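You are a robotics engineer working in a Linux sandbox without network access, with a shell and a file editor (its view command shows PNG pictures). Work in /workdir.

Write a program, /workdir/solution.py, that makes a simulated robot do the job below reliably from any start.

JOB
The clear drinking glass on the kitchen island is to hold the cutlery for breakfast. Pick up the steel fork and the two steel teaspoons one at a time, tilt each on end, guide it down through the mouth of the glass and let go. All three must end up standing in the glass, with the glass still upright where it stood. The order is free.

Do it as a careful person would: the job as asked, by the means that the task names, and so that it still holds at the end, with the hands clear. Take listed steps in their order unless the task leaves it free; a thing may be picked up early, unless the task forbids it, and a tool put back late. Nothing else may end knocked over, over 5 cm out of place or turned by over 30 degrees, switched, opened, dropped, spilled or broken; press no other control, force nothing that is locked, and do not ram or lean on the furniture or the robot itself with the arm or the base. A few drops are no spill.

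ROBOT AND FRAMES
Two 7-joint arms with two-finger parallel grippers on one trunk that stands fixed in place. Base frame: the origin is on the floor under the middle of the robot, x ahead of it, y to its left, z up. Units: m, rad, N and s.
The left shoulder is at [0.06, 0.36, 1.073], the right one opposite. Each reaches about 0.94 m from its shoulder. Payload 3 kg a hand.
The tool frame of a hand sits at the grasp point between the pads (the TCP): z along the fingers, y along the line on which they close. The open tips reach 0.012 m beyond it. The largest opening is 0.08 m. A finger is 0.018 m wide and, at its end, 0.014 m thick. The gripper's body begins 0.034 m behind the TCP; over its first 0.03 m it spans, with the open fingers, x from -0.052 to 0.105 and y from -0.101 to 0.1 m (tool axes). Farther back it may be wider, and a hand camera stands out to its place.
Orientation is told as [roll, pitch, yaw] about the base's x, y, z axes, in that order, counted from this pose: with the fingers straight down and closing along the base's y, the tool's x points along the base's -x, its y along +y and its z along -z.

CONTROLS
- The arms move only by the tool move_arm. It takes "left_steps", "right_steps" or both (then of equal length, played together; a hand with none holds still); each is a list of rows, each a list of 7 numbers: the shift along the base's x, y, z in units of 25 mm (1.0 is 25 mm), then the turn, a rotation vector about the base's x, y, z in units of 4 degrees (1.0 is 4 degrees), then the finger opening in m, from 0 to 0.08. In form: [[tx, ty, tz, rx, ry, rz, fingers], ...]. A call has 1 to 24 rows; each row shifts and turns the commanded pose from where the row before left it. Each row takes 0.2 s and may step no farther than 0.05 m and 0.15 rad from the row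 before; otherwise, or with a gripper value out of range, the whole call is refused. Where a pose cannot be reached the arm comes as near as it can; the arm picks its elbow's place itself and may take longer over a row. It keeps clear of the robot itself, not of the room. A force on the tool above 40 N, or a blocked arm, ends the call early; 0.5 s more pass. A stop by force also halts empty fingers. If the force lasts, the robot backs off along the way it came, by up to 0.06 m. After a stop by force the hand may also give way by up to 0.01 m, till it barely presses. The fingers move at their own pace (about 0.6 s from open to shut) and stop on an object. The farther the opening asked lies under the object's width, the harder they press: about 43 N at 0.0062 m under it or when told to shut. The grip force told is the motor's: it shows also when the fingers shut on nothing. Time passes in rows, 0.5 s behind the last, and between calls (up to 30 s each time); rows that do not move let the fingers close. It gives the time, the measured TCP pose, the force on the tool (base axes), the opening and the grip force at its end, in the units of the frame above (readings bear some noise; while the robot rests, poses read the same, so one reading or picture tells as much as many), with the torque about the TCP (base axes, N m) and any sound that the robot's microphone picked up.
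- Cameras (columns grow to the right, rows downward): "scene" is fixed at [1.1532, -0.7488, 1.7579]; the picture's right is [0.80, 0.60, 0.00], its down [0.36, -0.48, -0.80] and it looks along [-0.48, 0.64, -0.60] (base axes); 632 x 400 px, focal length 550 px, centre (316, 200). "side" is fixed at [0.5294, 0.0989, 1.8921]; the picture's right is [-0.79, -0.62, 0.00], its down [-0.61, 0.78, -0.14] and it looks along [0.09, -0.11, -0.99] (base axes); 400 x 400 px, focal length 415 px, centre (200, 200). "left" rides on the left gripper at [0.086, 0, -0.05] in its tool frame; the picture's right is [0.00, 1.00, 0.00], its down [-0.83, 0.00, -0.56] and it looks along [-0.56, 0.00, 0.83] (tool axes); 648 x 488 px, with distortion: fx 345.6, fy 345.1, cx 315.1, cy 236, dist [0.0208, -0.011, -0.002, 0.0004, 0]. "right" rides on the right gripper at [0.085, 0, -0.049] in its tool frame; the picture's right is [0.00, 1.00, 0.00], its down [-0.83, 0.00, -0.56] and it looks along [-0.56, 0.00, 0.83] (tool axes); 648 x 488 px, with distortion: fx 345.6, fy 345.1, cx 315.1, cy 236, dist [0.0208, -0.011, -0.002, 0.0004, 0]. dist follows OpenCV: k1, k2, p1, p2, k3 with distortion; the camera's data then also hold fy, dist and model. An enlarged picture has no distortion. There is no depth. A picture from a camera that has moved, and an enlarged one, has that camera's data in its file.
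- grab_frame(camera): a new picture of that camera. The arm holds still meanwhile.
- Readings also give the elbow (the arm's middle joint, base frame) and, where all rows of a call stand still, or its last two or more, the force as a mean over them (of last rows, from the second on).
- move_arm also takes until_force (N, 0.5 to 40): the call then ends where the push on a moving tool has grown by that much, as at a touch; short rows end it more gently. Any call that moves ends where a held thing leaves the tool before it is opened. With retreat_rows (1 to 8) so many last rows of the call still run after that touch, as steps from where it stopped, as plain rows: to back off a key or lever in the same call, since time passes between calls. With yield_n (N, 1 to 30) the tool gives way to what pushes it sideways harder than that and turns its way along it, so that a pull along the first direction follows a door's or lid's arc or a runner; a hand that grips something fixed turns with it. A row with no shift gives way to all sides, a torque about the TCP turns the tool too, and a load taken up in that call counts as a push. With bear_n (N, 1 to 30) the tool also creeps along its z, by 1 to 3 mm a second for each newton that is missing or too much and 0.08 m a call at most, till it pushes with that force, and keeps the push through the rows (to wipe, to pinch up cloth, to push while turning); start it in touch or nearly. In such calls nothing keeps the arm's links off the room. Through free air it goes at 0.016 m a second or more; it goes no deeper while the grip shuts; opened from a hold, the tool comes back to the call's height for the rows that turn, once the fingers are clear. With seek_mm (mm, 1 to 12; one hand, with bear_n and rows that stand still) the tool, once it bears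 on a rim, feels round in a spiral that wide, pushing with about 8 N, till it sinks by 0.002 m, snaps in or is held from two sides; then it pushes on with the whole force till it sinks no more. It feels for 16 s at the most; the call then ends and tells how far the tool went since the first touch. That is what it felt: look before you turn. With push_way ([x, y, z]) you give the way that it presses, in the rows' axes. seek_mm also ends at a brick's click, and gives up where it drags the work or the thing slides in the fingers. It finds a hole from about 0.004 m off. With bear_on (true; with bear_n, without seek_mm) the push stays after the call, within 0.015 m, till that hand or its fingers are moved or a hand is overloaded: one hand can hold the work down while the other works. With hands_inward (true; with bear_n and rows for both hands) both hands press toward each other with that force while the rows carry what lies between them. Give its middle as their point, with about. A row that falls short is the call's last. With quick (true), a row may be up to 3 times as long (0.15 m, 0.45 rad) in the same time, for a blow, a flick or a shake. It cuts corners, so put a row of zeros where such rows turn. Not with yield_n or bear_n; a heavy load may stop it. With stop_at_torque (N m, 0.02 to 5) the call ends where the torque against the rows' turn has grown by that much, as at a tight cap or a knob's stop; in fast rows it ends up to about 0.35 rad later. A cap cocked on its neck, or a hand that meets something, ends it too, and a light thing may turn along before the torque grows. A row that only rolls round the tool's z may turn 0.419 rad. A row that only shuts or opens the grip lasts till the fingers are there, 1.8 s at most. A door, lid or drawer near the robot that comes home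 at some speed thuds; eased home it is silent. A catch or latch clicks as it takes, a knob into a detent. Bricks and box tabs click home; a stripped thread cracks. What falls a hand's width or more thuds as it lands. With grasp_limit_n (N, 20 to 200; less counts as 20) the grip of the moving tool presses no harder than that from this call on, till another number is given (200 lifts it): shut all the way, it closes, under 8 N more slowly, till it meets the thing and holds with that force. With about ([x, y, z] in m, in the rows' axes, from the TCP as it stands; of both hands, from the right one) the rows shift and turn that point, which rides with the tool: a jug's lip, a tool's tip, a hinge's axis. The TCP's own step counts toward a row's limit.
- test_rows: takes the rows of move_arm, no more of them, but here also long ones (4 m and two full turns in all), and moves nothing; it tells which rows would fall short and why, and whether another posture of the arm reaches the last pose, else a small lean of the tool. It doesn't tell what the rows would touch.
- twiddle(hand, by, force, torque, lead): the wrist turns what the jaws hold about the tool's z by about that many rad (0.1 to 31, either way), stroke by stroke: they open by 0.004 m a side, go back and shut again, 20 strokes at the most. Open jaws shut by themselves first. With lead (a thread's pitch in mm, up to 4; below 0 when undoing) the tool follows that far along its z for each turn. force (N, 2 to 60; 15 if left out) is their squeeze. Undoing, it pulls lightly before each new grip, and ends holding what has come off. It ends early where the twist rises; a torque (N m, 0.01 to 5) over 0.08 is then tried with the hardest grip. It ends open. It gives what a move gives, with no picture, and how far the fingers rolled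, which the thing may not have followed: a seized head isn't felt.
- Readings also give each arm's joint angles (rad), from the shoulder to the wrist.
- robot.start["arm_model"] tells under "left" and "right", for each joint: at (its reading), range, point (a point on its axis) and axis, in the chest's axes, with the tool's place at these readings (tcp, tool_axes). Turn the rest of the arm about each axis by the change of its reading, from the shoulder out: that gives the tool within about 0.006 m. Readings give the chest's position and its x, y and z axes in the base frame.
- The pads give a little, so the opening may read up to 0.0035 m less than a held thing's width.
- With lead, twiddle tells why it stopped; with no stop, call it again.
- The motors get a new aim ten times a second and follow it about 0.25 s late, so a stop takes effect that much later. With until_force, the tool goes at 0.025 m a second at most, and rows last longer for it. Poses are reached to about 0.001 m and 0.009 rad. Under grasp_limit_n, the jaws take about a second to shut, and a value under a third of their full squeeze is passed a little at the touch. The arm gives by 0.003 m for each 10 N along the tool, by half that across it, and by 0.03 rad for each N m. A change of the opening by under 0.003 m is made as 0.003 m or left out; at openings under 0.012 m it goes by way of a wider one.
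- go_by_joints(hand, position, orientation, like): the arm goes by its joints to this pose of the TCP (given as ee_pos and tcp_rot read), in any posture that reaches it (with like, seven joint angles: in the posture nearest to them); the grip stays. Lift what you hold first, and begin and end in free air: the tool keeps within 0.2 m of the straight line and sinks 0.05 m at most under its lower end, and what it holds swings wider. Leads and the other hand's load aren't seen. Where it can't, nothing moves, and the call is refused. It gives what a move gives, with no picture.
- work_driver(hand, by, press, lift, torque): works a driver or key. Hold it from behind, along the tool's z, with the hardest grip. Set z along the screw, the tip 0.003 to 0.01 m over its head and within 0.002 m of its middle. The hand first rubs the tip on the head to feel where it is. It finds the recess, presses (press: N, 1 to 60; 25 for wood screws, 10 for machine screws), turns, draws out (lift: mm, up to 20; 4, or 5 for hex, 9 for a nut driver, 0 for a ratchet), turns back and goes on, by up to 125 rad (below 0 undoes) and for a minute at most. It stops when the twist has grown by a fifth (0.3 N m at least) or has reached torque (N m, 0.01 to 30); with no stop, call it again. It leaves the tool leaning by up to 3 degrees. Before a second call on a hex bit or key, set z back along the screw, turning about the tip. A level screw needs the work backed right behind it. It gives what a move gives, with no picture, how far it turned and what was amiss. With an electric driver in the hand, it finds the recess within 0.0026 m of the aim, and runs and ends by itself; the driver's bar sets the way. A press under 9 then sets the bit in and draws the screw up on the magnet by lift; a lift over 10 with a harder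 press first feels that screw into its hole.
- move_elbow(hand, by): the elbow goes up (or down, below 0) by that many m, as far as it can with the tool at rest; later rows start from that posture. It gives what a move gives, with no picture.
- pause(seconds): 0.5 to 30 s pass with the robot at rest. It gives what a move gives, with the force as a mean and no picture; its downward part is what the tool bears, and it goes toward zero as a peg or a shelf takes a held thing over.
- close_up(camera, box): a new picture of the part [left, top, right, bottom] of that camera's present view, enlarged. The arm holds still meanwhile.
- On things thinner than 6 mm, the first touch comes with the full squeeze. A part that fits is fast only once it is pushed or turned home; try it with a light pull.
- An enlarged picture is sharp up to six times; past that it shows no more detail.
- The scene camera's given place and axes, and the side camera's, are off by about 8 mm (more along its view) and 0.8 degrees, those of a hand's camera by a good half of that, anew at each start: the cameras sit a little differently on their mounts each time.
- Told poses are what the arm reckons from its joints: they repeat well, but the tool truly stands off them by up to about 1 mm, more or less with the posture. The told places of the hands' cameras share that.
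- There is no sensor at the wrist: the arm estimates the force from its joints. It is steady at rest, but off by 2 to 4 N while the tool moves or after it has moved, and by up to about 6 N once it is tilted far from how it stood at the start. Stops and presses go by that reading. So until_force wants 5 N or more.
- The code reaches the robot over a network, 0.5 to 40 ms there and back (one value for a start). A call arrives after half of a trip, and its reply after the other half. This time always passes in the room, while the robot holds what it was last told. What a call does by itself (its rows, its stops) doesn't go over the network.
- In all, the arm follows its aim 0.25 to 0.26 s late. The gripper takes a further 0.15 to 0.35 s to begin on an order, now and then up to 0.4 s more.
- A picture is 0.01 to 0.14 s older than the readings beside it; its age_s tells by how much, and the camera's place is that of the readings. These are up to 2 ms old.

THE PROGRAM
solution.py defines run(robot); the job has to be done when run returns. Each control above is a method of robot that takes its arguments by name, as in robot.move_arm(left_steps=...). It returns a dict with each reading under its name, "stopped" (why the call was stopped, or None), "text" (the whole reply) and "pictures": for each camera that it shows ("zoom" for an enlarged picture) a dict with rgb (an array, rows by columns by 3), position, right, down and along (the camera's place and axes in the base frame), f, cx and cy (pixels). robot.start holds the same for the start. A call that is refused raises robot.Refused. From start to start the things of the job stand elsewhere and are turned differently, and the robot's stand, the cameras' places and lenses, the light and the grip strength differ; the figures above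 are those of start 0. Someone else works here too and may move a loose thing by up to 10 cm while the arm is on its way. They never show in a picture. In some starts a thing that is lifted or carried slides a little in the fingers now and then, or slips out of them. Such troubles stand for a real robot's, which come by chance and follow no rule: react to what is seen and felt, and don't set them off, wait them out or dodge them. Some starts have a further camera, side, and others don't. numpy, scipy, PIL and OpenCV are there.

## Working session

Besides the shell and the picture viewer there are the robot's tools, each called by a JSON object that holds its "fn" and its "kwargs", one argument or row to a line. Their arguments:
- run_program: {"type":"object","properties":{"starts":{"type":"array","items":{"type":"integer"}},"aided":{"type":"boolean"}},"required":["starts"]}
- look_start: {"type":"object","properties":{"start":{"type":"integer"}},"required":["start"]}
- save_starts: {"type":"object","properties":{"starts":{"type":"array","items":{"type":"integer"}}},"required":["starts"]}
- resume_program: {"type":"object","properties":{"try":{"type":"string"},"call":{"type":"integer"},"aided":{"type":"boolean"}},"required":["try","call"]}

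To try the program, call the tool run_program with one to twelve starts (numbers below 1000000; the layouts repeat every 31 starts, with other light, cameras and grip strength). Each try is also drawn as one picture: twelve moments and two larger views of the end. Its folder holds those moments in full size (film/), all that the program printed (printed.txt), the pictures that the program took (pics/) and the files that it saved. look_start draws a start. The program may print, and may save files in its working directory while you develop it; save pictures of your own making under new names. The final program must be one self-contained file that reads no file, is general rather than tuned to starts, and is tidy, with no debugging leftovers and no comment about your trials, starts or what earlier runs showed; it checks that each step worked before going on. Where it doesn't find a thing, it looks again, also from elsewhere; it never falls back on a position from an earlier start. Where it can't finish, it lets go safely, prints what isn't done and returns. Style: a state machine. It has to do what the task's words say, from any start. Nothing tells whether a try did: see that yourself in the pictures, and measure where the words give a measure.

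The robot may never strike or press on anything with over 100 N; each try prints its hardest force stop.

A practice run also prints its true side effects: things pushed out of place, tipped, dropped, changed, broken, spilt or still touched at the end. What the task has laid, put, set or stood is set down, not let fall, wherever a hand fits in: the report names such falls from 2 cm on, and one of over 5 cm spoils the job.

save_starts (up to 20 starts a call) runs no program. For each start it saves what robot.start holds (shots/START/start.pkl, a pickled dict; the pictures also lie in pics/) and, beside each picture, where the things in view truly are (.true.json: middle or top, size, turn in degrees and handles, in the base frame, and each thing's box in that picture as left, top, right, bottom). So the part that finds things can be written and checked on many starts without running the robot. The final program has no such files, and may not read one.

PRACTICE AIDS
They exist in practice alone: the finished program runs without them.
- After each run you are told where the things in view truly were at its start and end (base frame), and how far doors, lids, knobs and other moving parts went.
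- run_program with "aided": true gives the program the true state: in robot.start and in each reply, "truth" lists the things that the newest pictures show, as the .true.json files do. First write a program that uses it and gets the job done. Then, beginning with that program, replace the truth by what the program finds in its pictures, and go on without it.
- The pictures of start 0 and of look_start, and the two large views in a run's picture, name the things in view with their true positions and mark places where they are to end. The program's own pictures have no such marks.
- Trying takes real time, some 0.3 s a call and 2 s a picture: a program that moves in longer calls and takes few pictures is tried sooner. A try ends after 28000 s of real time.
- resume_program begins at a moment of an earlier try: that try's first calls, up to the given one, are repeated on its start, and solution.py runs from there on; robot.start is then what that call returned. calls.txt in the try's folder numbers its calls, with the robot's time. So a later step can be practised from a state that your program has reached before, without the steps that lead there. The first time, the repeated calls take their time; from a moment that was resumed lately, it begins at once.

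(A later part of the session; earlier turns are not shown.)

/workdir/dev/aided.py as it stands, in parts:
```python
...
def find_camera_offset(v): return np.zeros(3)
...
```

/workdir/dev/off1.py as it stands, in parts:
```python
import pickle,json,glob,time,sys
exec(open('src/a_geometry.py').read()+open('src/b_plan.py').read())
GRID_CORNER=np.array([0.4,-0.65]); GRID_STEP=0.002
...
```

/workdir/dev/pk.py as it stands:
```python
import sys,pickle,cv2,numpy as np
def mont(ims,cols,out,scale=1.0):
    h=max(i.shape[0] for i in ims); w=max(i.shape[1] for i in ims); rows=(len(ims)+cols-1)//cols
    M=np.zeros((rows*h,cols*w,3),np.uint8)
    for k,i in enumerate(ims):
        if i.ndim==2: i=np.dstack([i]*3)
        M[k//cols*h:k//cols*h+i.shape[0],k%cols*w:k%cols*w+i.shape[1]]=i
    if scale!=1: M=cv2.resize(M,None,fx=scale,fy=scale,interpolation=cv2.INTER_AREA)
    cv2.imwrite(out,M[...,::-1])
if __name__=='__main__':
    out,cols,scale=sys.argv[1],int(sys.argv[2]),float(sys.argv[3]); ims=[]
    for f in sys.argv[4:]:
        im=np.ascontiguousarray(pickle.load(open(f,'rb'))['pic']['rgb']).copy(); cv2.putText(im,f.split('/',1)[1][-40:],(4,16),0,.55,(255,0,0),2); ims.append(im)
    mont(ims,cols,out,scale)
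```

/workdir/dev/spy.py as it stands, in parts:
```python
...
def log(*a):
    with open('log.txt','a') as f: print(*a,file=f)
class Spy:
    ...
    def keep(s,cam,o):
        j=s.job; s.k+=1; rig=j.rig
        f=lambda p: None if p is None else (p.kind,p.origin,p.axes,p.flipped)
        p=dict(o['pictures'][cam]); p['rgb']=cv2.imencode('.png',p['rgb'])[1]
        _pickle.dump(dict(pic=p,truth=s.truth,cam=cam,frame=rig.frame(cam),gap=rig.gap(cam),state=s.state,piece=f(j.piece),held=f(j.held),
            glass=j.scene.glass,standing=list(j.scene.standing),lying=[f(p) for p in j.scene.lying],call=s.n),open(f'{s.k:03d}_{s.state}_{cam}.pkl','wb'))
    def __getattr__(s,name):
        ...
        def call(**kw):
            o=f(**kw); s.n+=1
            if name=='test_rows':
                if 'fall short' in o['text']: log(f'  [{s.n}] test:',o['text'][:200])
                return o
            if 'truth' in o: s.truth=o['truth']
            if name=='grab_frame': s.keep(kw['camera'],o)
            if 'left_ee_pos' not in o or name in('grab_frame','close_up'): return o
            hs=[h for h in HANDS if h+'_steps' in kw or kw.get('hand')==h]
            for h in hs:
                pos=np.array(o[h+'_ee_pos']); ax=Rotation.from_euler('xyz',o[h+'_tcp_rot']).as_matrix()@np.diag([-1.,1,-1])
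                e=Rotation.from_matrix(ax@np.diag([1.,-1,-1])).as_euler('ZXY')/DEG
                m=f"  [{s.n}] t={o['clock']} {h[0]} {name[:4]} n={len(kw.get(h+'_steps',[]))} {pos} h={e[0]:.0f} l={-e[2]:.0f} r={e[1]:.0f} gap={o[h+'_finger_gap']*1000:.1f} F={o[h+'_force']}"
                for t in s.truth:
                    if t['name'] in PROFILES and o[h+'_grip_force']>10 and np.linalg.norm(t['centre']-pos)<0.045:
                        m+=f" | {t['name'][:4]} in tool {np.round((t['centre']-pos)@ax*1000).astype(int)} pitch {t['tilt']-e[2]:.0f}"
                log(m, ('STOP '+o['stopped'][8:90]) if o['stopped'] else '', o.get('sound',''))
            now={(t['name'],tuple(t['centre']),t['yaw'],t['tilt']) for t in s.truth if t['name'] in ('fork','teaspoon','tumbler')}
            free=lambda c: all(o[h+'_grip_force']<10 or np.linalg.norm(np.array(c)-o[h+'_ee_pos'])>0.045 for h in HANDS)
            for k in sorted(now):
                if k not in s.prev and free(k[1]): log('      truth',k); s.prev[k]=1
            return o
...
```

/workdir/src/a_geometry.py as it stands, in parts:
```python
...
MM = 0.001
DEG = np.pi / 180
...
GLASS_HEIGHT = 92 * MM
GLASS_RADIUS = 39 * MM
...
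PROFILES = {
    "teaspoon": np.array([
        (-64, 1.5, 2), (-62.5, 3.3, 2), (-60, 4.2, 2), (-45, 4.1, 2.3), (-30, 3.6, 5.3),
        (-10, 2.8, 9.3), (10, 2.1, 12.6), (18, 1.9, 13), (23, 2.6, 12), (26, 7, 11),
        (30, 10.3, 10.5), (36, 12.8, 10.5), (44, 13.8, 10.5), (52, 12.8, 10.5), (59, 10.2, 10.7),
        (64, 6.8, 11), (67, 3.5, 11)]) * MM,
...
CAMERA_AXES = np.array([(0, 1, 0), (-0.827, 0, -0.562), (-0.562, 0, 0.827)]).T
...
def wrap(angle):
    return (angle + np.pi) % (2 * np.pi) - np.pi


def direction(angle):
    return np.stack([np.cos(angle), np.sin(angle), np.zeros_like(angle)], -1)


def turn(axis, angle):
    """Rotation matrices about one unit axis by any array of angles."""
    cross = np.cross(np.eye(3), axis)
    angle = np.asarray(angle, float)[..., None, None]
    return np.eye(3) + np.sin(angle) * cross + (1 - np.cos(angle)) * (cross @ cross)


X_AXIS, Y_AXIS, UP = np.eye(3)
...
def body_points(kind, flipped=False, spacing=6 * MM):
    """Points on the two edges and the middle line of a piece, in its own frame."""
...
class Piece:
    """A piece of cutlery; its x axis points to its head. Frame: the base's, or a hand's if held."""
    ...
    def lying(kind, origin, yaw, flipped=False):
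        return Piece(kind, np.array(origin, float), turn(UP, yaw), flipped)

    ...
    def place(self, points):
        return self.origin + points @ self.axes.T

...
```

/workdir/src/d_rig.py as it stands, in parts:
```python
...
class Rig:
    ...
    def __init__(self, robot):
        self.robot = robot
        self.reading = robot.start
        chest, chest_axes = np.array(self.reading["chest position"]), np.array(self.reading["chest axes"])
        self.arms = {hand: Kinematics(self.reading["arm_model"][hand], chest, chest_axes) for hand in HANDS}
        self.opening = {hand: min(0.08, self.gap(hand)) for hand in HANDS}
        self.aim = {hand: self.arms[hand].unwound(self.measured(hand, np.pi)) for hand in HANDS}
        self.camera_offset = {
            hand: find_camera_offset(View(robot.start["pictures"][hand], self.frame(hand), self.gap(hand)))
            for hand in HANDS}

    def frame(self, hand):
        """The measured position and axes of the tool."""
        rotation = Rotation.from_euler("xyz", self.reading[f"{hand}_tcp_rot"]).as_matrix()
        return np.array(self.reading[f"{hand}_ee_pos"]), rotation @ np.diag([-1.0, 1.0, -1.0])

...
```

```bash
cd /workdir && python3 - <<'EOF'
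import glob,re,collections,ast
tilts=collections.Counter()
for f in sorted(glob.glob('runs/007*/log.txt')):
    L=open(f).read().split('\n'); st=None; ev=[]; twist=0; last=None; slides=0
    for l in L:
        if l.startswith('STATE'): st=l.split()[1]
        if 'truth' in l:
            k=ast.literal_eval(l.split('truth')[1].strip())
            if k[0]!='tumbler' and k[1][2]<0.935: tilts[(k[0],int(round(k[3]/6)*6))]+=1
        if 'left the tool' in l:
            z=re.search(r'\[\s*[-\d.]+\s+[-\d.]+\s+([\d.]+)\s*\] h',l).group(1); ev.append(f'{st[:4]}@{float(z):.2f}')
        m=re.search(r'gap=([\d.]+)',l)
        if m:
            g=float(m.group(1))
            if 0.5<g<3 and last and last>3: twist+=1
            last=g
    print(f[9:16],'twists',twist,' '.join(ev))
print(sorted(tilts.items()))
EOF
ls runs/007_start7 | wc -l; du -sh runs; ls -l --time-style=+%T runs/007_start*/000_start.pk runs/007_start*/film.png | awk '{print $6,$7}' | sort | head -24
```

```text
start10 twists 0 
start13 twists 1 lay_@0.96
start20 twists 0 lay_@0.95 gras@0.95 carr@1.04
start21 twists 0 
start22 twists 0 gras@0.95 lay_@0.95 lay_@0.94 gras@0.96 gras@0.95 lay_@0.95 gras@0.95
start29 twists 0 
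start31 twists 0 
start4/ twists 0 
start5/ twists 0 
start6/ twists 1 lay_@0.96 gras@0.95 gras@0.95
start7/ twists 2 lay_@0.95 put_@0.93 gras@0.96 gras@0.96 gras@0.96 gras@0.95 gras@0.95 gras@0.95 lay_@0.95
start8/ twists 0 lay_@0.96 gras@0.95 put_@0.96 gras@0.95 lay_@0.95 gras@0.95 gras@0.95
[(('fork', 0), 17), (('teaspoon', 0), 144), (('teaspoon', 6), 91), (('teaspoon', 12), 28), (('teaspoon', 18), 22)]
274
1.2G	runs
00:00:00 runs/007_start10/film.png
00:00:00 runs/007_start13/film.png
00:00:00 runs/007_start20/film.png
00:00:00 runs/007_start21/film.png
00:00:00 runs/007_start22/film.png
00:00:00 runs/007_start29/film.png
00:00:00 runs/007_start31/film.png
00:00:00 runs/007_start4/film.png
00:00:00 runs/007_start5/film.png
00:00:00 runs/007_start6/film.png
00:00:00 runs/007_start7/film.png
00:00:00 runs/007_start8/film.png
11:35:15 runs/007_start21/000_start.pk
11:35:15 runs/007_start7/000_start.pk
11:35:16 runs/007_start13/000_start.pk
11:35:17 runs/007_start6/000_start.pk
11:36:24 runs/007_start10/000_start.pk
11:36:25 runs/007_start22/000_start.pk
11:36:25 runs/007_start4/000_start.pk
11:36:26 runs/007_start8/000_start.pk
11:37:24 runs/007_start20/000_start.pk
11:37:24 runs/007_start29/000_start.pk
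11:37:24 runs/007_start31/000_start.pk
11:37:24 runs/007_start5/000_start.pk
```

```bash
cd /workdir && cat > src/c_vision.py <<'EOF'


# ------------------------------------------------------------------------------------ vision

class View:
    """A hand camera's picture without its distortion, its edges, and where it was taken."""

    def __init__(self, picture, frame, gap, offset=(0, 0, 0)):
        self.frame, self.gap = frame, gap
        self.axes = np.column_stack([picture[name] for name in ("right", "down", "along")])
        self.position = picture["position"] + self.axes @ offset
        self.focal = np.array([picture["f"], picture.get("fy", picture["f"])])
        self.centre = np.array([picture["cx"], picture["cy"]])
        self.size = np.array(picture["rgb"].shape[1::-1])
        lens = np.eye(3)
        lens[[0, 1], [0, 1]], lens[:2, 2] = self.focal, self.centre
        maps = cv2.initUndistortRectifyMap(lens, np.array(picture.get("dist", [0.0] * 5)), None, lens,
                                           tuple(self.size), cv2.CV_32FC1)
        rgb = cv2.remap(picture["rgb"].astype(np.float32), *maps, cv2.INTER_CUBIC, borderMode=cv2.BORDER_REPLICATE)
        self.tone = cv2.GaussianBlur(np.log(np.maximum(rgb, 0) + 20), (0, 0), 0.7)

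        # Channels: the edge's normal as a doubled angle (cosine, sine), and its strength from 0 to 1.
        across, down = (cv2.Scharr(self.tone, -1, *order) / 32 for order in ((1, 0), (0, 1)))
        tensor = np.dstack([(across ** 2 - down ** 2).mean(-1), (2 * across * down).mean(-1),
                            (across ** 2 + down ** 2).mean(-1)])
        floor = 10 * np.percentile(tensor[..., 2], 25) + 0.012 ** 2
        self.edges = tensor / (tensor[..., 2:] + floor)
        self.blurred = {}

    def project(self, points):
        local = (points - self.position) @ self.axes
        return self.centre + self.focal * local[..., :2] / np.maximum(local[..., 2:], 5 * MM)

    def edge_field(self, blur):
        if blur not in self.blurred:
            self.blurred[blur] = cv2.GaussianBlur(self.edges, (0, 0), blur)
        return self.blurred[blur]


def sample(image, pixels):
    """The image's values at any array of pixel places; zero outside it."""
    flat = np.clip(pixels.reshape(-1, pixels.shape[-2], 2), -9, 9999).astype(np.float32)
    values = [cv2.remap(image, part, None, cv2.INTER_LINEAR) for part in np.split(flat, range(30000, len(flat), 30000))]
    return np.concatenate(values).reshape(pixels.shape[:-1] + image.shape[2:])
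EOF
cat > dev/lib.py <<'EOF'
import pickle,glob,sys,cv2,numpy as np,types,time
sys.path.insert(0,'/workdir/dev')
from pk import mont
exec(''.join(open(f'/workdir/src/{n}.py').read() for n in ('a_geometry','b_plan','c_vision')))
def load(f):
    d=pickle.load(open(f,'rb')); p=d['pic']
    if p['rgb'].ndim<3: p['rgb']=cv2.imdecode(p['rgb'],1)
    return d
def start_view(s,h,off=(0,0,0)):
    fr=(np.array(s[h+'_ee_pos']),Rotation.from_euler('xyz',s[h+'_tcp_rot']).as_matrix()@np.diag([-1.,1,-1]))
    return View(s['pictures'][h],fr,s[h+'_finger_gap'],off)
_off={}
def offsets(f):
    r=f.rsplit('/',1)[0]
    if r not in _off:
        s=pickle.load(open(r+'/000_start.pk','rb')); _off[r]={h:find_camera_offset(start_view(s,h)) for h in ('left','right')}
    return _off[r]
def view(f,cal=True):
    d=load(f); return View(d['pic'],d['frame'],d['gap'],offsets(f)[d['cam']] if cal else (0,0,0)),d
def rgb(v): return np.clip(np.exp(v.tone)-20,0,255).astype(np.uint8).copy()
def label(im,t): cv2.putText(im,t,(4,16),0,.5,(255,0,0),2); return im
def dots(im,px,c=(0,255,0),s=1):
    for p in px.reshape(-1,2): cv2.circle(im,tuple(np.clip(np.round(p*16),-1e5,1e5).astype(int)),int(s*12),c,-1,cv2.LINE_AA,4)
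    return im
def files(pat,runs='00[67]',cap=8):
    out=[]
    for r in sorted(glob.glob(f'/workdir/runs/{runs}_start*')): out+=sorted(glob.glob(f'{r}/*_{pat}_*.pkl'))[:cap]
    return out
def short(f): return f.split('/runs/')[1].replace('_start','s').replace('.pkl','')
EOF
cat > /tmp/t.py <<'EOF'
import sys; sys.path.insert(0,'dev')
from lib import *
ims=[]
for f in [files('survey',cap=1)[i] for i in (0,4,6,9)]+[files('look_into_glass',cap=1)[2],files('carry',cap=1)[1]]:
    v,d=view(f,False); ims+=[label(rgb(v),short(f)),(v.edges[...,2]*255).astype(np.uint8)]
mont(ims,4,'v/a.png',0.75)
EOF
python3 /tmp/t.py
```

```text
(no output)
```

View /workdir/v/a.png

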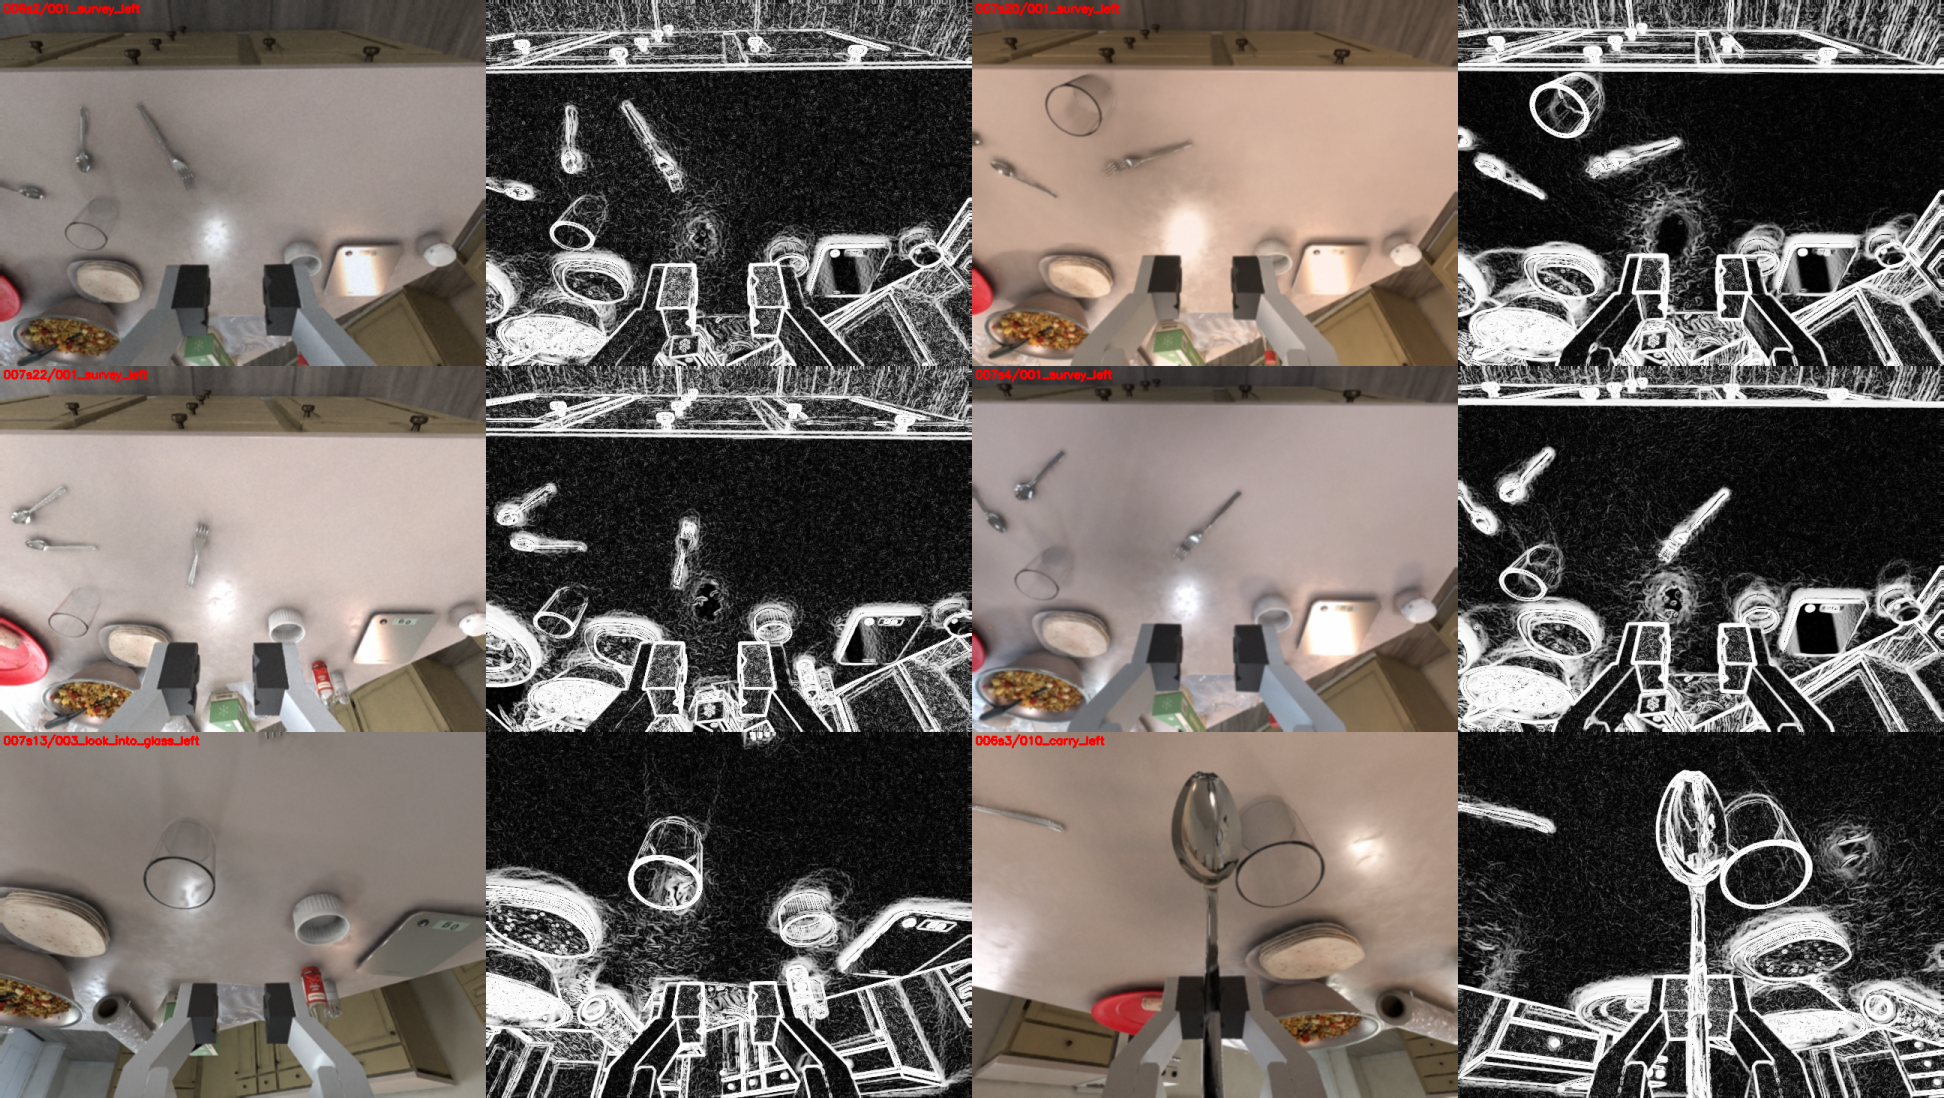

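```bash
cd /workdir && python3 - <<'EOF'
s=open('src/c_vision.py').read()
s=s.replace('''        floor = 10 * np.percentile(tensor[..., 2], 25) + 0.012 ** 2
        self.edges = tensor / (tensor[..., 2:] + floor)
''','''        energy = tensor[..., 2]
        floor = 10 * np.percentile(energy, 25) + 0.015 ** 2
        self.busy = energy / (energy + floor)
        self.edges = 1.5 * tensor / (energy + cv2.GaussianBlur(energy, (0, 0), 2) + floor)[..., None]
''')
s+='''

def agreement(view, strokes, blur):
    """How well lines of pixels (..., points, 2) run along the view's edges: a value and a length for each point."""
    run = np.gradient(strokes, axis=-2)
    square = (run ** 2).sum(-1) + 1e-9
    edges = sample(view.edge_field(blur), strokes)
    along = edges[..., 0] * (run[..., 1] ** 2 - run[..., 0] ** 2) - edges[..., 1] * 2 * run[..., 0] * run[..., 1]
    return along / square, np.sqrt(square)


def search(score, span, count=3000, coarsest=4.0):
    """The values within plus or minus span that score best, found from coarse to fine, and their score."""
    random = np.random.default_rng(0)
    guesses = random.uniform(-1, 1, (count, len(span)))
    guesses[0] = 0
    for stage in range(12):
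        scores = score(guesses * span, max(0.7, round(coarsest * 0.75 ** stage, 1)))
        order = np.argsort(-scores)
        best = guesses[order[:max(8, 40 - 4 * stage)]]
        first, second, third = best[random.integers(len(best), size=(3, 400))]
        stray = 0.12 * 0.72 ** stage * random.normal(size=first.shape)
        guesses = np.vstack([best, np.clip(first + 0.5 * (second - third) * random.integers(2, size=(400, 1)) + stray, -1, 1)])
    return best[0] * span, scores[order[0]]


# The outline of a finger's dark pad as the camera sees it, in the tool frame with the jaws shut (mm).
PAD_OUTLINE = np.array([(9, 2, 12), (9, 11, 12), (9, 11, -6), (-9, 11, -6), (-9, 3, -6)]) * MM


def find_camera_offset(view):
    """How far the camera truly sits from its told place, in its own axes, from where its fingers show."""
    corners = PAD_OUTLINE + [0, view.gap / 2, 0]
    lines = np.linspace(corners[:-1], corners[1:], 12, axis=1)[:, 1:-1]
    points = view.frame[0] + np.concatenate([lines, lines * [1, -1, 1]]) @ view.frame[1].T

    def score(offsets, blur):
        values, lengths = agreement(view, view.project(points - (offsets @ view.axes.T)[:, None, None]), blur)
        return np.average(values, (1, 2), lengths)

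    offset, quality = search(score, np.array([10, 10, 13]) * MM, 5000)
    global LAST; LAST = quality
    return offset
'''
open('src/c_vision.py','w').write(s)
EOF
cat > /tmp/t.py <<'EOF'
import sys; sys.path.insert(0,'dev')
import lib; from lib import *
from scipy.optimize import minimize
V=[start_view(pickle.load(open(f'shots/{n}/start.pkl','rb')),h) for n in range(40) for h in ('left','right')]
for it in range(3):
    t=time.time(); O=[];Q=[]
    for v in V: O.append(find_camera_offset(v)); Q.append(lib.LAST); v.blurred={}
    O=np.array(O); print('t',(time.time()-t)/80,'mean',np.round(O.mean(0)*1e3,2),'sd',np.round(O.std(0)*1e3,2),'max',np.round(np.abs(O).max(0)*1e3,1),'Q',np.round(np.percentile(Q,[0,5,50,100]),2))
    def cost(p):
        c=np.array([(p[0],2,p[1]),(p[0],p[2],p[1]),(p[3],p[4],p[5]),(p[6],p[7],p[8]),(p[6],3,p[8])])*MM; tot=0
        for v,o in list(zip(V,O))[::2]:
            cc=c+[0,v.gap/2,0]; lines=np.linspace(cc[:-1],cc[1:],12,axis=1)[:,1:-1]
            pts=v.frame[0]+np.concatenate([lines,lines*[1,-1,1]])@v.frame[1].T-v.axes@o
            a,l=agreement(v,v.project(pts),0.7); tot+=np.average(a,None,l)
        return -tot/40
    P=lib.PAD_OUTLINE*1e3; p0=np.array([P[1,0],P[1,2],P[1,1],*P[2],*P[3]])
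    free=[2,4,5,7,8]
    def c2(x): p=p0.copy(); p[free]=x; return cost(p)
    r=minimize(c2,p0[free],method='Nelder-Mead',options=dict(initial_simplex=np.vstack([p0[free],p0[free]+np.eye(5)*.6]),maxfev=150)); p=p0.copy(); p[free]=r.x
    print(np.round(p,2),r.fun)
    lib.PAD_OUTLINE=np.array([(p[0],2,p[1]),(p[0],p[2],p[1]),(p[3],p[4],p[5]),(p[6],p[7],p[8]),(p[6],3,p[8])])*MM
ims=[]
for i in list(np.argsort(Q)[:3])+[0]:
    v=V[i]; cc=lib.PAD_OUTLINE+[0,v.gap/2,0]; lines=np.linspace(cc[:-1],cc[1:],12,axis=1)[:,1:-1]
    pts=v.frame[0]+np.concatenate([lines,lines*[1,-1,1]])@v.frame[1].T-v.axes@O[i]
    im=cv2.resize(rgb(v),None,fx=2,fy=2); dots(im,v.project(pts)*2+.5); ims.append(im[600:])
mont(ims,1,'v/a.png',0.8)
EOF
python3 /tmp/t.py
```

```text
t 0.07685008943080902 mean [ 0.62 -0.01 -5.41] sd [3.69 3.07 5.48] max [ 9. 10. 13.] Q [0.37 0.43 0.52 0.61]
[ 9.   12.   11.03  9.   11.05 -5.93 -9.   10.01 -6.69] -0.5771503908684694
t 0.07363180220127105 mean [ 0.62  0.16 -5.69] sd [3.74 2.92 5.49] max [ 8.9 10.  13. ] Q [0.38 0.47 0.63 0.74]
[ 9.   12.   11.06  9.   11.05 -5.91 -9.    9.97 -6.71] -0.607448231714669
t 0.07395390570163726 mean [ 0.7   0.2  -5.59] sd [3.61 2.95 5.57] max [ 8.9 10.  13. ] Q [0.38 0.47 0.64 0.75]
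[ 9.   12.   11.07  9.   11.05 -5.91 -9.    9.97 -6.71] -0.6107336533355123
```

View /workdir/v/a.png

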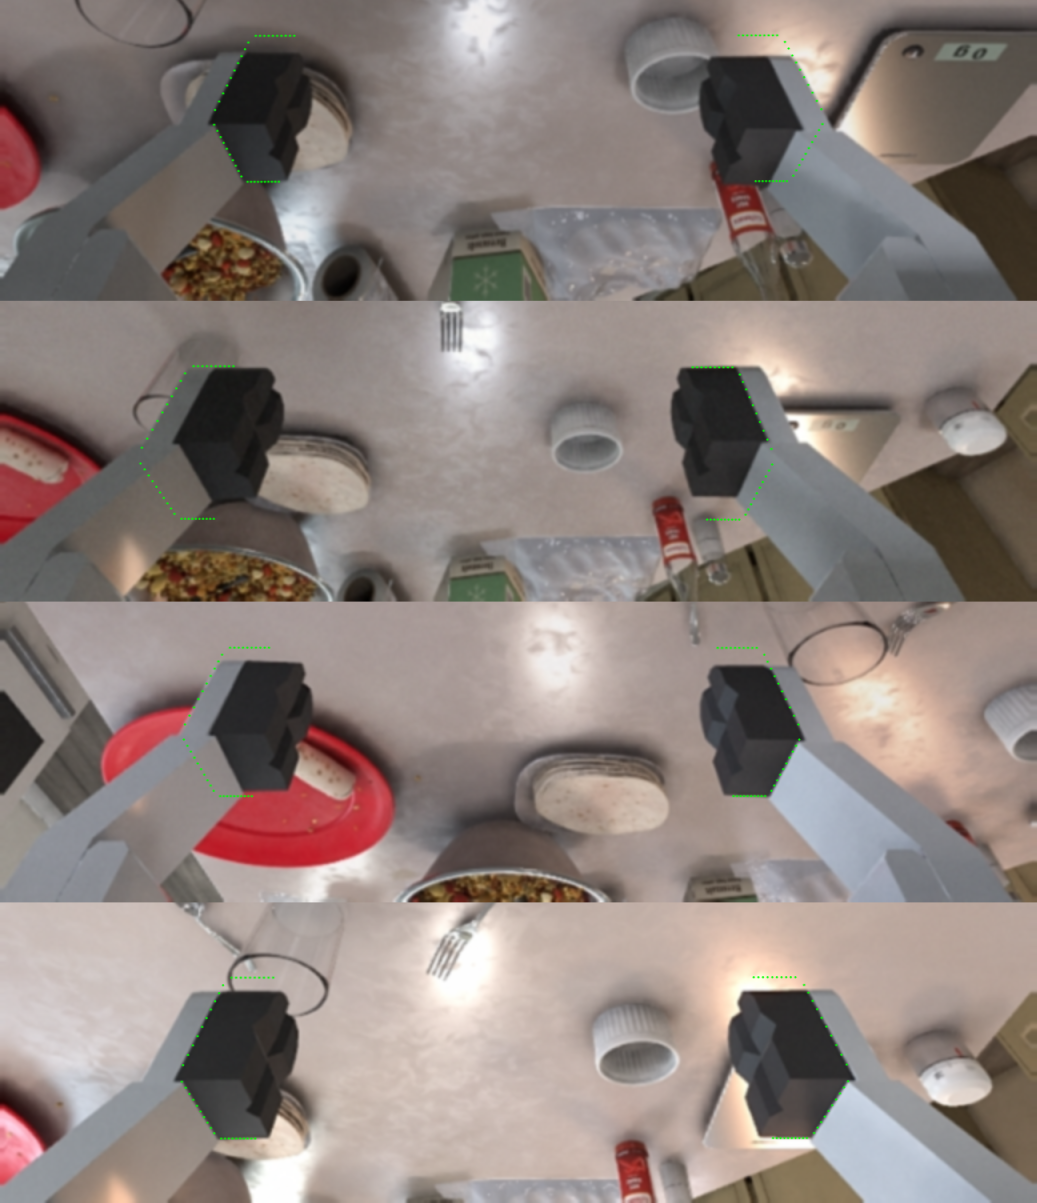

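```bash
cd /workdir && python3 - <<'EOF'
s=open('src/c_vision.py').read()
s=s[:s.index('# The outline of a finger')]+'''# The outline of a finger's dark pad as the camera sees it, in the tool frame with the jaws shut (mm).
PAD_OUTLINE = np.array([(7, 2, 12), (7, 11, 12), (7, 11, -3), (-10, 10, -3), (-10, 3, -3)]) * MM


def pad_contrast(view, offsets, blur):
    """How clearly the pads show dark within their outline, were the camera off by each of the offsets."""
    corners = PAD_OUTLINE + [0, view.gap / 2, 0]
    lines = np.linspace(corners[:-1], corners[1:], 12, axis=1)[:, 1:-1]
    points = view.frame[0] + np.concatenate([lines, lines[:, ::-1] * [1, -1, 1]]) @ view.frame[1].T
    strokes = view.project(points - (offsets @ view.axes.T)[:, None, None])
    run = np.gradient(strokes, axis=-2)
    length = np.linalg.norm(run, axis=-1)
    outward = 1.5 * blur * run[..., ::-1] * [1, -1] / length[..., None]
    brightness = view.tone.mean(-1)
    return np.average(np.tanh(2 * (sample(brightness, strokes + outward) - sample(brightness, strokes - outward))),
                      (1, 2), length)


def find_camera_offset(view):
    """How far the camera truly sits from its told place, in its own axes, from where its fingers show."""
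    offset, quality = search(lambda offsets, blur: pad_contrast(view, offsets, blur), np.array([12, 12, 20]) * MM, 8000, 6)
    global LAST; LAST = quality
    return offset
'''
open('src/c_vision.py','w').write(s)
EOF
cat > /tmp/t.py <<'EOF'
import sys; sys.path.insert(0,'dev')
import lib; from lib import *
from scipy.optimize import minimize
def slim(v): v.edges=None; v.busy=None; v.tone=v.tone.mean(-1,keepdims=True); return v
V=[slim(start_view(pickle.load(open(f'shots/{n}/start.pkl','rb')),h)) for n in range(40) for h in ('left','right')]
G=[]
for r in sorted(glob.glob('runs/00[67]*')):
    s=pickle.load(open(r+'/000_start.pk','rb'))
    for h in('left','right'):
        fs=sorted(glob.glob(f'{r}/*approach_{h}.pkl'))[:1]
        if fs: G.append([slim(start_view(s,h)),slim(view(fs[0],False)[0])])
def setp(p): lib.PAD_OUTLINE=np.array([(p[0],2,p[1]),(p[0],p[2],p[1]),(p[3],p[4],p[5]),(p[6],p[7],p[8]),(p[6],3,p[8])])*MM
p=np.array([7,12,11,7,11,-3,-10,10,-3.])
for it in range(5):
    setp(p)
    OG=[search(lambda o,b:sum(pad_contrast(v,o,b) for v in g),np.array([12,12,20])*MM,3000,6)[0] for g in G]
    bl=[3,2,1.2,1,.8][it]
    def cost(p):
        setp(p); return -np.mean([pad_contrast(v,o[None],bl)[0] for g,o in zip(G,OG) for v in g])
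    r=minimize(cost,p,method='Nelder-Mead',options=dict(initial_simplex=np.vstack([p,p+np.eye(9)*.7]),maxfev=350)); p=r.x; setp(p)
    O=[];Q=[]
    for v in V[::1 if it in(0,4) else 2]: O.append(find_camera_offset(v)); Q.append(lib.LAST)
    O=np.array(O); print(np.round(p,2),round(r.fun,3),'mean',np.round(O.mean(0)*1e3,2),'sd',np.round(O.std(0)*1e3,2),'max',np.round(np.abs(O).max(0)*1e3,1),'Q',np.round(np.percentile(Q,[0,5,50,100]),2))
    if it==0:
        d=CAMERA_AXES@O.mean(0)*1e3; p[[0,3,6]]-=d[0]; p[[1,5,8]]-=d[2]
print('joint-single',np.round(np.std([find_camera_offset(g[0])-o for g,o in zip(G,OG)],0)*1e3,2),np.round(np.mean([find_camera_offset(g[0])-o for g,o in zip(G,OG)],0)*1e3,2))
ims=[]
for i in list(np.argsort(Q)[:3])+[0]:
    v=V[i]; cc=lib.PAD_OUTLINE+[0,v.gap/2,0]; lines=np.linspace(cc[:-1],cc[1:],12,axis=1)[:,1:-1]
    pts=v.frame[0]+np.concatenate([lines,lines*[1,-1,1]])@v.frame[1].T-v.axes@O[i]
    im=cv2.resize(np.dstack([rgb(v)]*3),None,fx=2,fy=2); dots(im,v.project(pts)*2+.5); ims.append(im[560:])
mont(ims,1,'v/a.png',0.7)
EOF
python3 /tmp/t.py
```

```text
[ 7.44 11.73 10.11 10.13  9.13 -4.3  -7.69  7.85 -5.09] -0.887 mean [ 0.56  0.17 -1.7 ] sd [3.44 2.85 5.97] max [ 8.8  9.9 14.5] Q [0.59 0.63 0.79 0.89]
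[ 6.41 13.31 10.14 10.11  8.7  -3.39 -7.12  7.34 -4.41] -0.872 mean [ 0.59  0.59 -0.28] sd [3.18 2.75 5.84] max [ 8.6  9.8 13. ] Q [0.61 0.62 0.77 0.87]
[ 8.18 11.89  9.44  9.54  8.79 -3.15 -7.62  7.55 -4.19] -0.803 mean [ 0.59  0.54 -0.26] sd [3.18 2.73 5.86] max [ 8.6  9.7 13. ] Q [0.62 0.67 0.81 0.91]
[ 8.24 11.75  9.47  9.56  8.75 -3.15 -7.52  7.53 -4.22] -0.772 mean [ 0.6   0.56 -0.25] sd [3.18 2.73 5.85] max [ 8.6  9.8 13. ] Q [0.62 0.68 0.8  0.91]
[ 8.17 11.8   9.49  9.52  8.77 -3.12 -7.52  7.56 -4.2 ] -0.719 mean [ 0.56  0.05 -0.17] sd [3.42 2.82 5.93] max [ 8.7  9.8 13. ] Q [0.61 0.65 0.81 0.91]
joint-single [0.38 0.34 0.48] [-0.07  0.06 -0.04]
```

View /workdir/v/a.png

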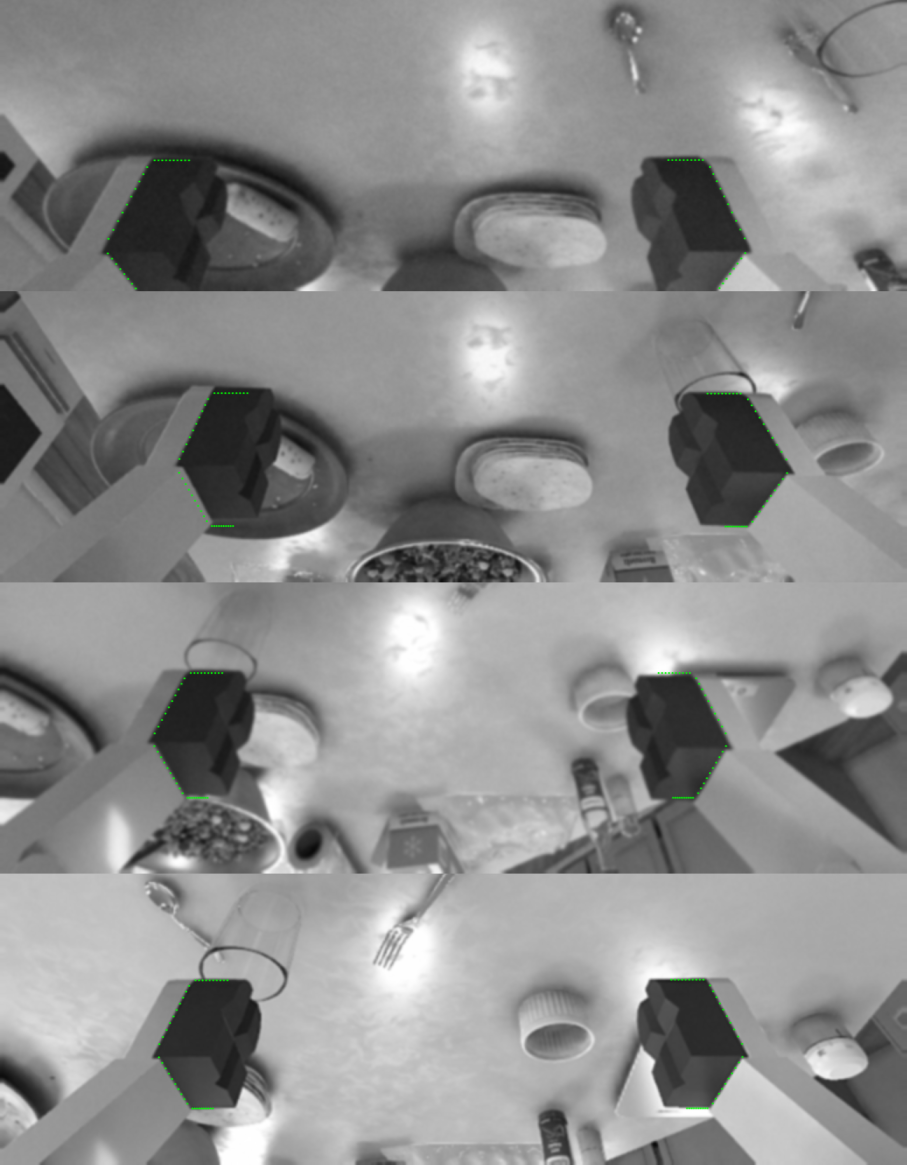

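```bash
cd /workdir && cat > src/c_vision.py <<'EOF'


# ------------------------------------------------------------------------------------ vision

# In the tool frame with the jaws shut (mm): the outline of a finger's dark pad as the camera
# sees it, and corners around the whole finger.
PAD_OUTLINE = np.array([(8.2, 2, 11.8), (8.2, 9.5, 11.8), (9.5, 8.8, -3.1), (-7.5, 7.6, -4.2), (-7.5, 3, -4.2)]) * MM
FINGER_CORNERS = np.array([(x, y, z) for x in (-12, 12) for y, z in ((-4, 13), (17, 13), (-4, -40), (40, -40))]) * MM


class View:
    """A hand camera's picture without its distortion, its edges, and where it was taken."""

    def __init__(self, picture, frame, gap, offset=(0, 0, 0, 0)):
        self.frame, self.gap = frame, gap
        self.axes = np.column_stack([picture[name] for name in ("right", "down", "along")])
        self.position = picture["position"] + self.axes @ offset[:3]
        self.axes = self.axes @ turn(UP, offset[3])
        self.focal = np.array([picture["f"], picture.get("fy", picture["f"])])
        self.centre = np.array([picture["cx"], picture["cy"]])
        lens = np.eye(3)
        lens[[0, 1], [0, 1]], lens[:2, 2] = self.focal, self.centre
        maps = cv2.initUndistortRectifyMap(lens, np.array(picture.get("dist", [0.0] * 5)), None, lens,
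                                           picture["rgb"].shape[1::-1], cv2.CV_32FC1)
        rgb = cv2.remap(picture["rgb"].astype(np.float32), *maps, cv2.INTER_CUBIC, borderMode=cv2.BORDER_REPLICATE)
        self.tone = cv2.GaussianBlur(np.log(np.maximum(rgb, 0) + 20), (0, 0), 0.7)

        # Edges are kept as the cosine and sine of twice their normal's angle, scaled by their strength.
        across, down = (cv2.Scharr(self.tone, -1, *order) / 32 for order in ((1, 0), (0, 1)))
        energy = (across ** 2 + down ** 2).mean(-1)
        floor = 10 * np.percentile(energy, 25) + 0.015 ** 2
        self.busy = cv2.GaussianBlur(energy / (energy + floor), (0, 0), 1.0)
        self.edges = np.dstack([(across ** 2 - down ** 2).mean(-1), (2 * across * down).mean(-1)])
        self.edges *= 1.5 / (energy + cv2.GaussianBlur(energy, (0, 0), 2) + floor)[..., None]
        self.blurred = {}

        self.unhidden = np.ones_like(energy)
        for side in (1, -1):
            corners = self.project(self.from_tool((FINGER_CORNERS + [0, gap / 2, 0]) * [1, side, 1]))
            cv2.fillConvexPoly(self.unhidden, cv2.convexHull(corners.astype(np.int32)), 0)

    def from_tool(self, points):
        return self.frame[0] + points @ self.frame[1].T

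    def local(self, points):
        return (points - self.position) @ self.axes

    def pixels(self, local):
        return self.centre + self.focal * local[..., :2] / np.maximum(local[..., 2:], 5 * MM)

    def project(self, points):
        return self.pixels(self.local(points))

    def agreement(self, strokes, blur):
        """How well lines of pixels run along the edges: a value and a length for each point."""
        if blur not in self.blurred:
            self.blurred[blur] = cv2.GaussianBlur(self.edges, (0, 0), blur)
        edges = sample(self.blurred[blur], strokes)
        across, down = np.moveaxis(np.gradient(strokes, axis=-2), -1, 0)
        square = across ** 2 + down ** 2 + 1e-9
        return (edges[..., 0] * (down ** 2 - across ** 2) - edges[..., 1] * 2 * across * down) / square, np.sqrt(square)


def sample(image, pixels):
    """The image's values at any array of pixel places; zero outside it."""
    flat = np.clip(pixels.reshape(-1, pixels.shape[-2], 2), -9, 9999).astype(np.float32)
    values = [cv2.remap(image, part, None, cv2.INTER_LINEAR) for part in np.split(flat, range(30000, len(flat), 30000))]
    return np.concatenate(values).reshape(pixels.shape[:-1] + image.shape[2:])


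def search(score, span, count, coarsest):
    """The values within plus or minus span that score best, found from coarse to fine, and their score."""
    random = np.random.default_rng(0)
    guesses = random.uniform(-1, 1, (count, len(span)))
    guesses[0] = 0
    for stage in range(12):
        scores = score(guesses * span, max(0.7, round(coarsest * 0.75 ** stage, 1)))
        order = np.argsort(-scores)
        best = guesses[order[:max(6, count // 80 * (12 - stage) // 12)]]
        first, second, third = best[random.integers(len(best), size=(3, count // 8))]
        stray = 0.12 * 0.72 ** stage * random.normal(size=first.shape)
        stray += 0.5 * (second - third) * random.integers(2, size=(len(first), 1))
        guesses = np.vstack([best, np.clip(first + stray, -1, 1)])
    return best[0] * span, scores[order[0]]


def find_camera_offset(view):
    """How the camera truly sits off its told place (along its axes, and rolled), from where its fingers show."""
    corners = PAD_OUTLINE + [0, view.gap / 2, 0]
    lines = np.linspace(corners[:-1], corners[1:], 12, axis=1)[:, 1:-1]
    points = view.local(view.from_tool(np.concatenate([lines, lines[:, ::-1] * [1, -1, 1]])))
    brightness = view.tone.mean(-1)

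    def score(offsets, blur):
        strokes = view.pixels((points - offsets[:, None, None, :3]) @ turn(UP, offsets[:, None, 3]))
        run = np.gradient(strokes, axis=-2)
        length = np.linalg.norm(run, axis=-1)
        outward = 1.5 * blur * run[..., ::-1] * [1, -1] / length[..., None]
        contrast = sample(brightness, strokes + outward) - sample(brightness, strokes - outward)
        return np.average(np.tanh(2 * contrast), (1, 2), length)

    offset, quality = search(score, np.array([13 * MM, 13 * MM, 20 * MM, 1.5 * DEG]), 10000, 6)
    return offset * (quality > 0.45)


def piece_strokes(view, body, origins, axes):
    """For each pose of a body, the two sides of its outline in the picture, and the unit step across it."""
    pixels = view.pixels(view.local(origins)[:, None, None] + body @ (view.axes.T @ axes).transpose(0, 2, 1)[:, None])
    axis = pixels[:, 2, -1] - pixels[:, 2, body.shape[1] // 3]
    across = (axis[:, ::-1] * [1, -1] / np.linalg.norm(axis, axis=-1, keepdims=True))[:, None, None]
    lateral = (pixels * across).sum(-1)
    outermost = np.stack([lateral.argmin(1), lateral.argmax(1)], 1)
    return np.take_along_axis(pixels, outermost[..., None], 1), across


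def piece_score(view, body, origins, axes, blur, on_worktop):
    """How well each pose's outline runs along edges and, for a lying piece, how bare it is around it."""
    strokes, across = piece_strokes(view, body, origins, axes)
    values, lengths = view.agreement(strokes, blur)
    seen = sample(view.unhidden, strokes)
    lengths = np.minimum(lengths, 2 * np.median(lengths))
    if on_worktop:
        margin = 3 + 3 * MM * view.focal[0] / np.linalg.norm(origins[0] - view.position)
        values = values - 0.4 * sample(view.busy, strokes + margin * across * [[[-1]], [[1]]])
    score = (values * lengths * seen).sum((1, 2)) / np.maximum((lengths * seen).sum((1, 2)), 0.4 * lengths.sum((1, 2)))
    if on_worktop:
        ends = strokes[:, :, [0, -1]].mean(1)
        outward = across[:, 0, :, ::-1] * [-1, 1] * [[-1], [1]]
        score -= 0.12 * sample(view.busy, ends[:, :, None] + outward[:, :, None] * margin * [[1], [1.5], [2]]).mean((1, 2))
    return score


def body_lines(piece):
    return body_points(piece.kind, piece.flipped, 3 * MM).reshape(3, -1, 3)


def fit_lying(view, piece, reach, count):
    """The lying piece moved by up to reach to where it fits the view best, and how well it fits there."""
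    body = body_lines(piece)
    level = turn(UP, piece.yaw)

    def poses(values):
        return (piece.origin + (values[:, :3] * [1, 1, 0]) @ level.T,
                turn(UP, piece.yaw + values[:, 2]) @ turn(X_AXIS, values[:, 3]))

    span = np.array([reach, reach, 5 * DEG + reach / 0.15, (20 if piece.kind == "teaspoon" else 2) * DEG])
    coarsest = 0.15 * reach * view.focal[0] / np.linalg.norm(piece.origin - view.position)
    values, quality = search(lambda values, blur: piece_score(view, body, *poses(values), blur, True),
                             span, count, np.clip(coarsest, 1.5, 6))
    origins, axes = poses(values[None])
    return replace(piece, origin=origins[0], axes=axes[0]), quality


def rim_score(view, feet, blur):
    """For each place of the glass, how well its rim runs along edges."""
    ring = (GLASS_RADIUS - 1 * MM) * direction(np.linspace(0, 2 * np.pi, 73)) + GLASS_HEIGHT * UP
    strokes = view.project(feet[:, None] + ring)
    values, lengths = view.agreement(strokes, max(blur, 1.2))
    seen = sample(view.unhidden, strokes)
    return (values * seen).sum(1) / np.maximum(seen.sum(1), 0.7 * len(ring))


def fit_glass(view, foot, span, count):
    shift, quality = search(lambda shifts, blur: rim_score(view, foot + shifts, blur), np.array(span), count, 4)
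    return foot + shift, quality
EOF
cat >> dev/lib.py <<'EOF'
def true_lying(d):
    return [(t,Piece.lying(t['name'],[*t['centre'][:2],.91],t['yaw']*DEG,t['tilt']>120)) for t in d['truth'] if t['name'] in PROFILES and 0.9<t['centre'][2]<0.935]
def true_glass(d): return np.array([[*t['centre'][:2],.91] for t in d['truth'] if t['name']=='tumbler'][0])
def mid(p): return p.place(np.array([(PROFILES[p.kind][0,0]+PROFILES[p.kind][-1,0])/2,0,.007]))
def draw_piece(im,v,p,c=(0,255,0),k=1): return dots(im,piece_strokes(v,body_lines(p),p.origin[None],p.axes[None])[0]*k+(k-1)/2,c)
def draw_rim(im,v,g,c=(0,255,255),k=1): return dots(im,v.project(g+(GLASS_RADIUS-MM)*direction(np.linspace(0,2*np.pi,37))+GLASS_HEIGHT*UP)*k+(k-1)/2,c)
def stats(name,a): a=np.array(a); print(name,'n',len(a),'mean',np.round(a.mean(0),2),'sd',np.round(a.std(0),2),'min',np.round(a.min(0),2),'max',np.round(a.max(0),2))
EOF
sed -i 's/def start_view(s,h,off=(0,0,0))/def start_view(s,h,off=(0,0,0,0))/; s/if cal else (0,0,0))/if cal else (0,0,0,0))/' dev/lib.py
cat > /tmp/t.py <<'EOF'
import sys; sys.path.insert(0,'dev')
import lib; from lib import *
rng=np.random.default_rng(1); ims=[]
for st,reach in (('approach',.025),('descend',.014)):
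    E={'fork':[],'teaspoon':[]}; W=[]; t0=time.time(); N=0
    for f in files(st,cap=6):
        v,d=view(f); k,o,a,fl=d['piece']
        c=[(t,p) for t,p in true_lying(d) if p.kind==k and np.linalg.norm(p.origin-o)<.005]
        if not c:
            p,q=fit_lying(v,Piece(k,o,a,fl),reach,2400); print('moved',short(f),round(q,2)); continue
        t,tp=c[0]; g=Piece.lying(k,tp.origin+[*rng.uniform(-.5,.5,2)*reach,0],tp.yaw+rng.uniform(-4,4)*DEG)
        p,q=fit_lying(v,g,reach,2400); N+=1
        e=(mid(p)-t['centre'])@tp.axes*1e3; roll=np.arcsin(p.axes[2,1])/DEG
        E[k].append([e[0],e[1],wrap(p.yaw-tp.yaw)/DEG,abs(roll)-t['tilt'],q]); W.append((q,f,p))
    print(st,(time.time()-t0)/N)
    for k in E: stats(k,E[k])
    for q,f,p in sorted(W,key=lambda w:w[0])[:4]:
        v,d=view(f); ims.append(label(draw_piece(rgb(v),v,p),f'{short(f)} {q:.2f}'))
mont(ims,4,'v/a.png',0.75)
EOF
python3 /tmp/t.py
```

```text
approach 0.20493584283640687
fork n 13 mean [-2.98  0.6  -0.04  1.1   0.36] sd [3.2  1.43 0.91 0.64 0.05] min [-13.14  -1.21  -2.69   0.22   0.29] max [0.57 4.1  1.31 2.   0.46]
teaspoon n 58 mean [ 0.32 -0.76 -0.51  8.2   0.25] sd [3.01 3.48 3.03 8.34 0.04] min [ -8.09  -6.49  -5.77 -17.48   0.17] max [ 6.29  6.53 11.07 20.    0.37]
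moved 006s2/019_descend_right -0.01
moved 006s3/005_descend_left 0.0
moved 007s13/016_descend_right 0.02
moved 007s29/005_descend_right 0.0
moved 007s6/017_descend_left -0.0
moved 007s7/006_descend_right 0.03
descend 0.14799286035391002
fork n 12 mean [-2.34 -0.1   0.33  1.07  0.45] sd [2.52 0.68 0.42 0.6  0.04] min [-7.37 -1.25 -0.44  0.07  0.39] max [1.47 0.93 1.12 1.99 0.53]
teaspoon n 53 mean [ 0.8  -0.49 -0.13  6.6   0.32] sd [2.8  1.86 2.24 8.47 0.06] min [ -5.39  -9.62  -4.87 -16.25   0.22] max [ 5.32  3.48  5.65 20.    0.45]
```

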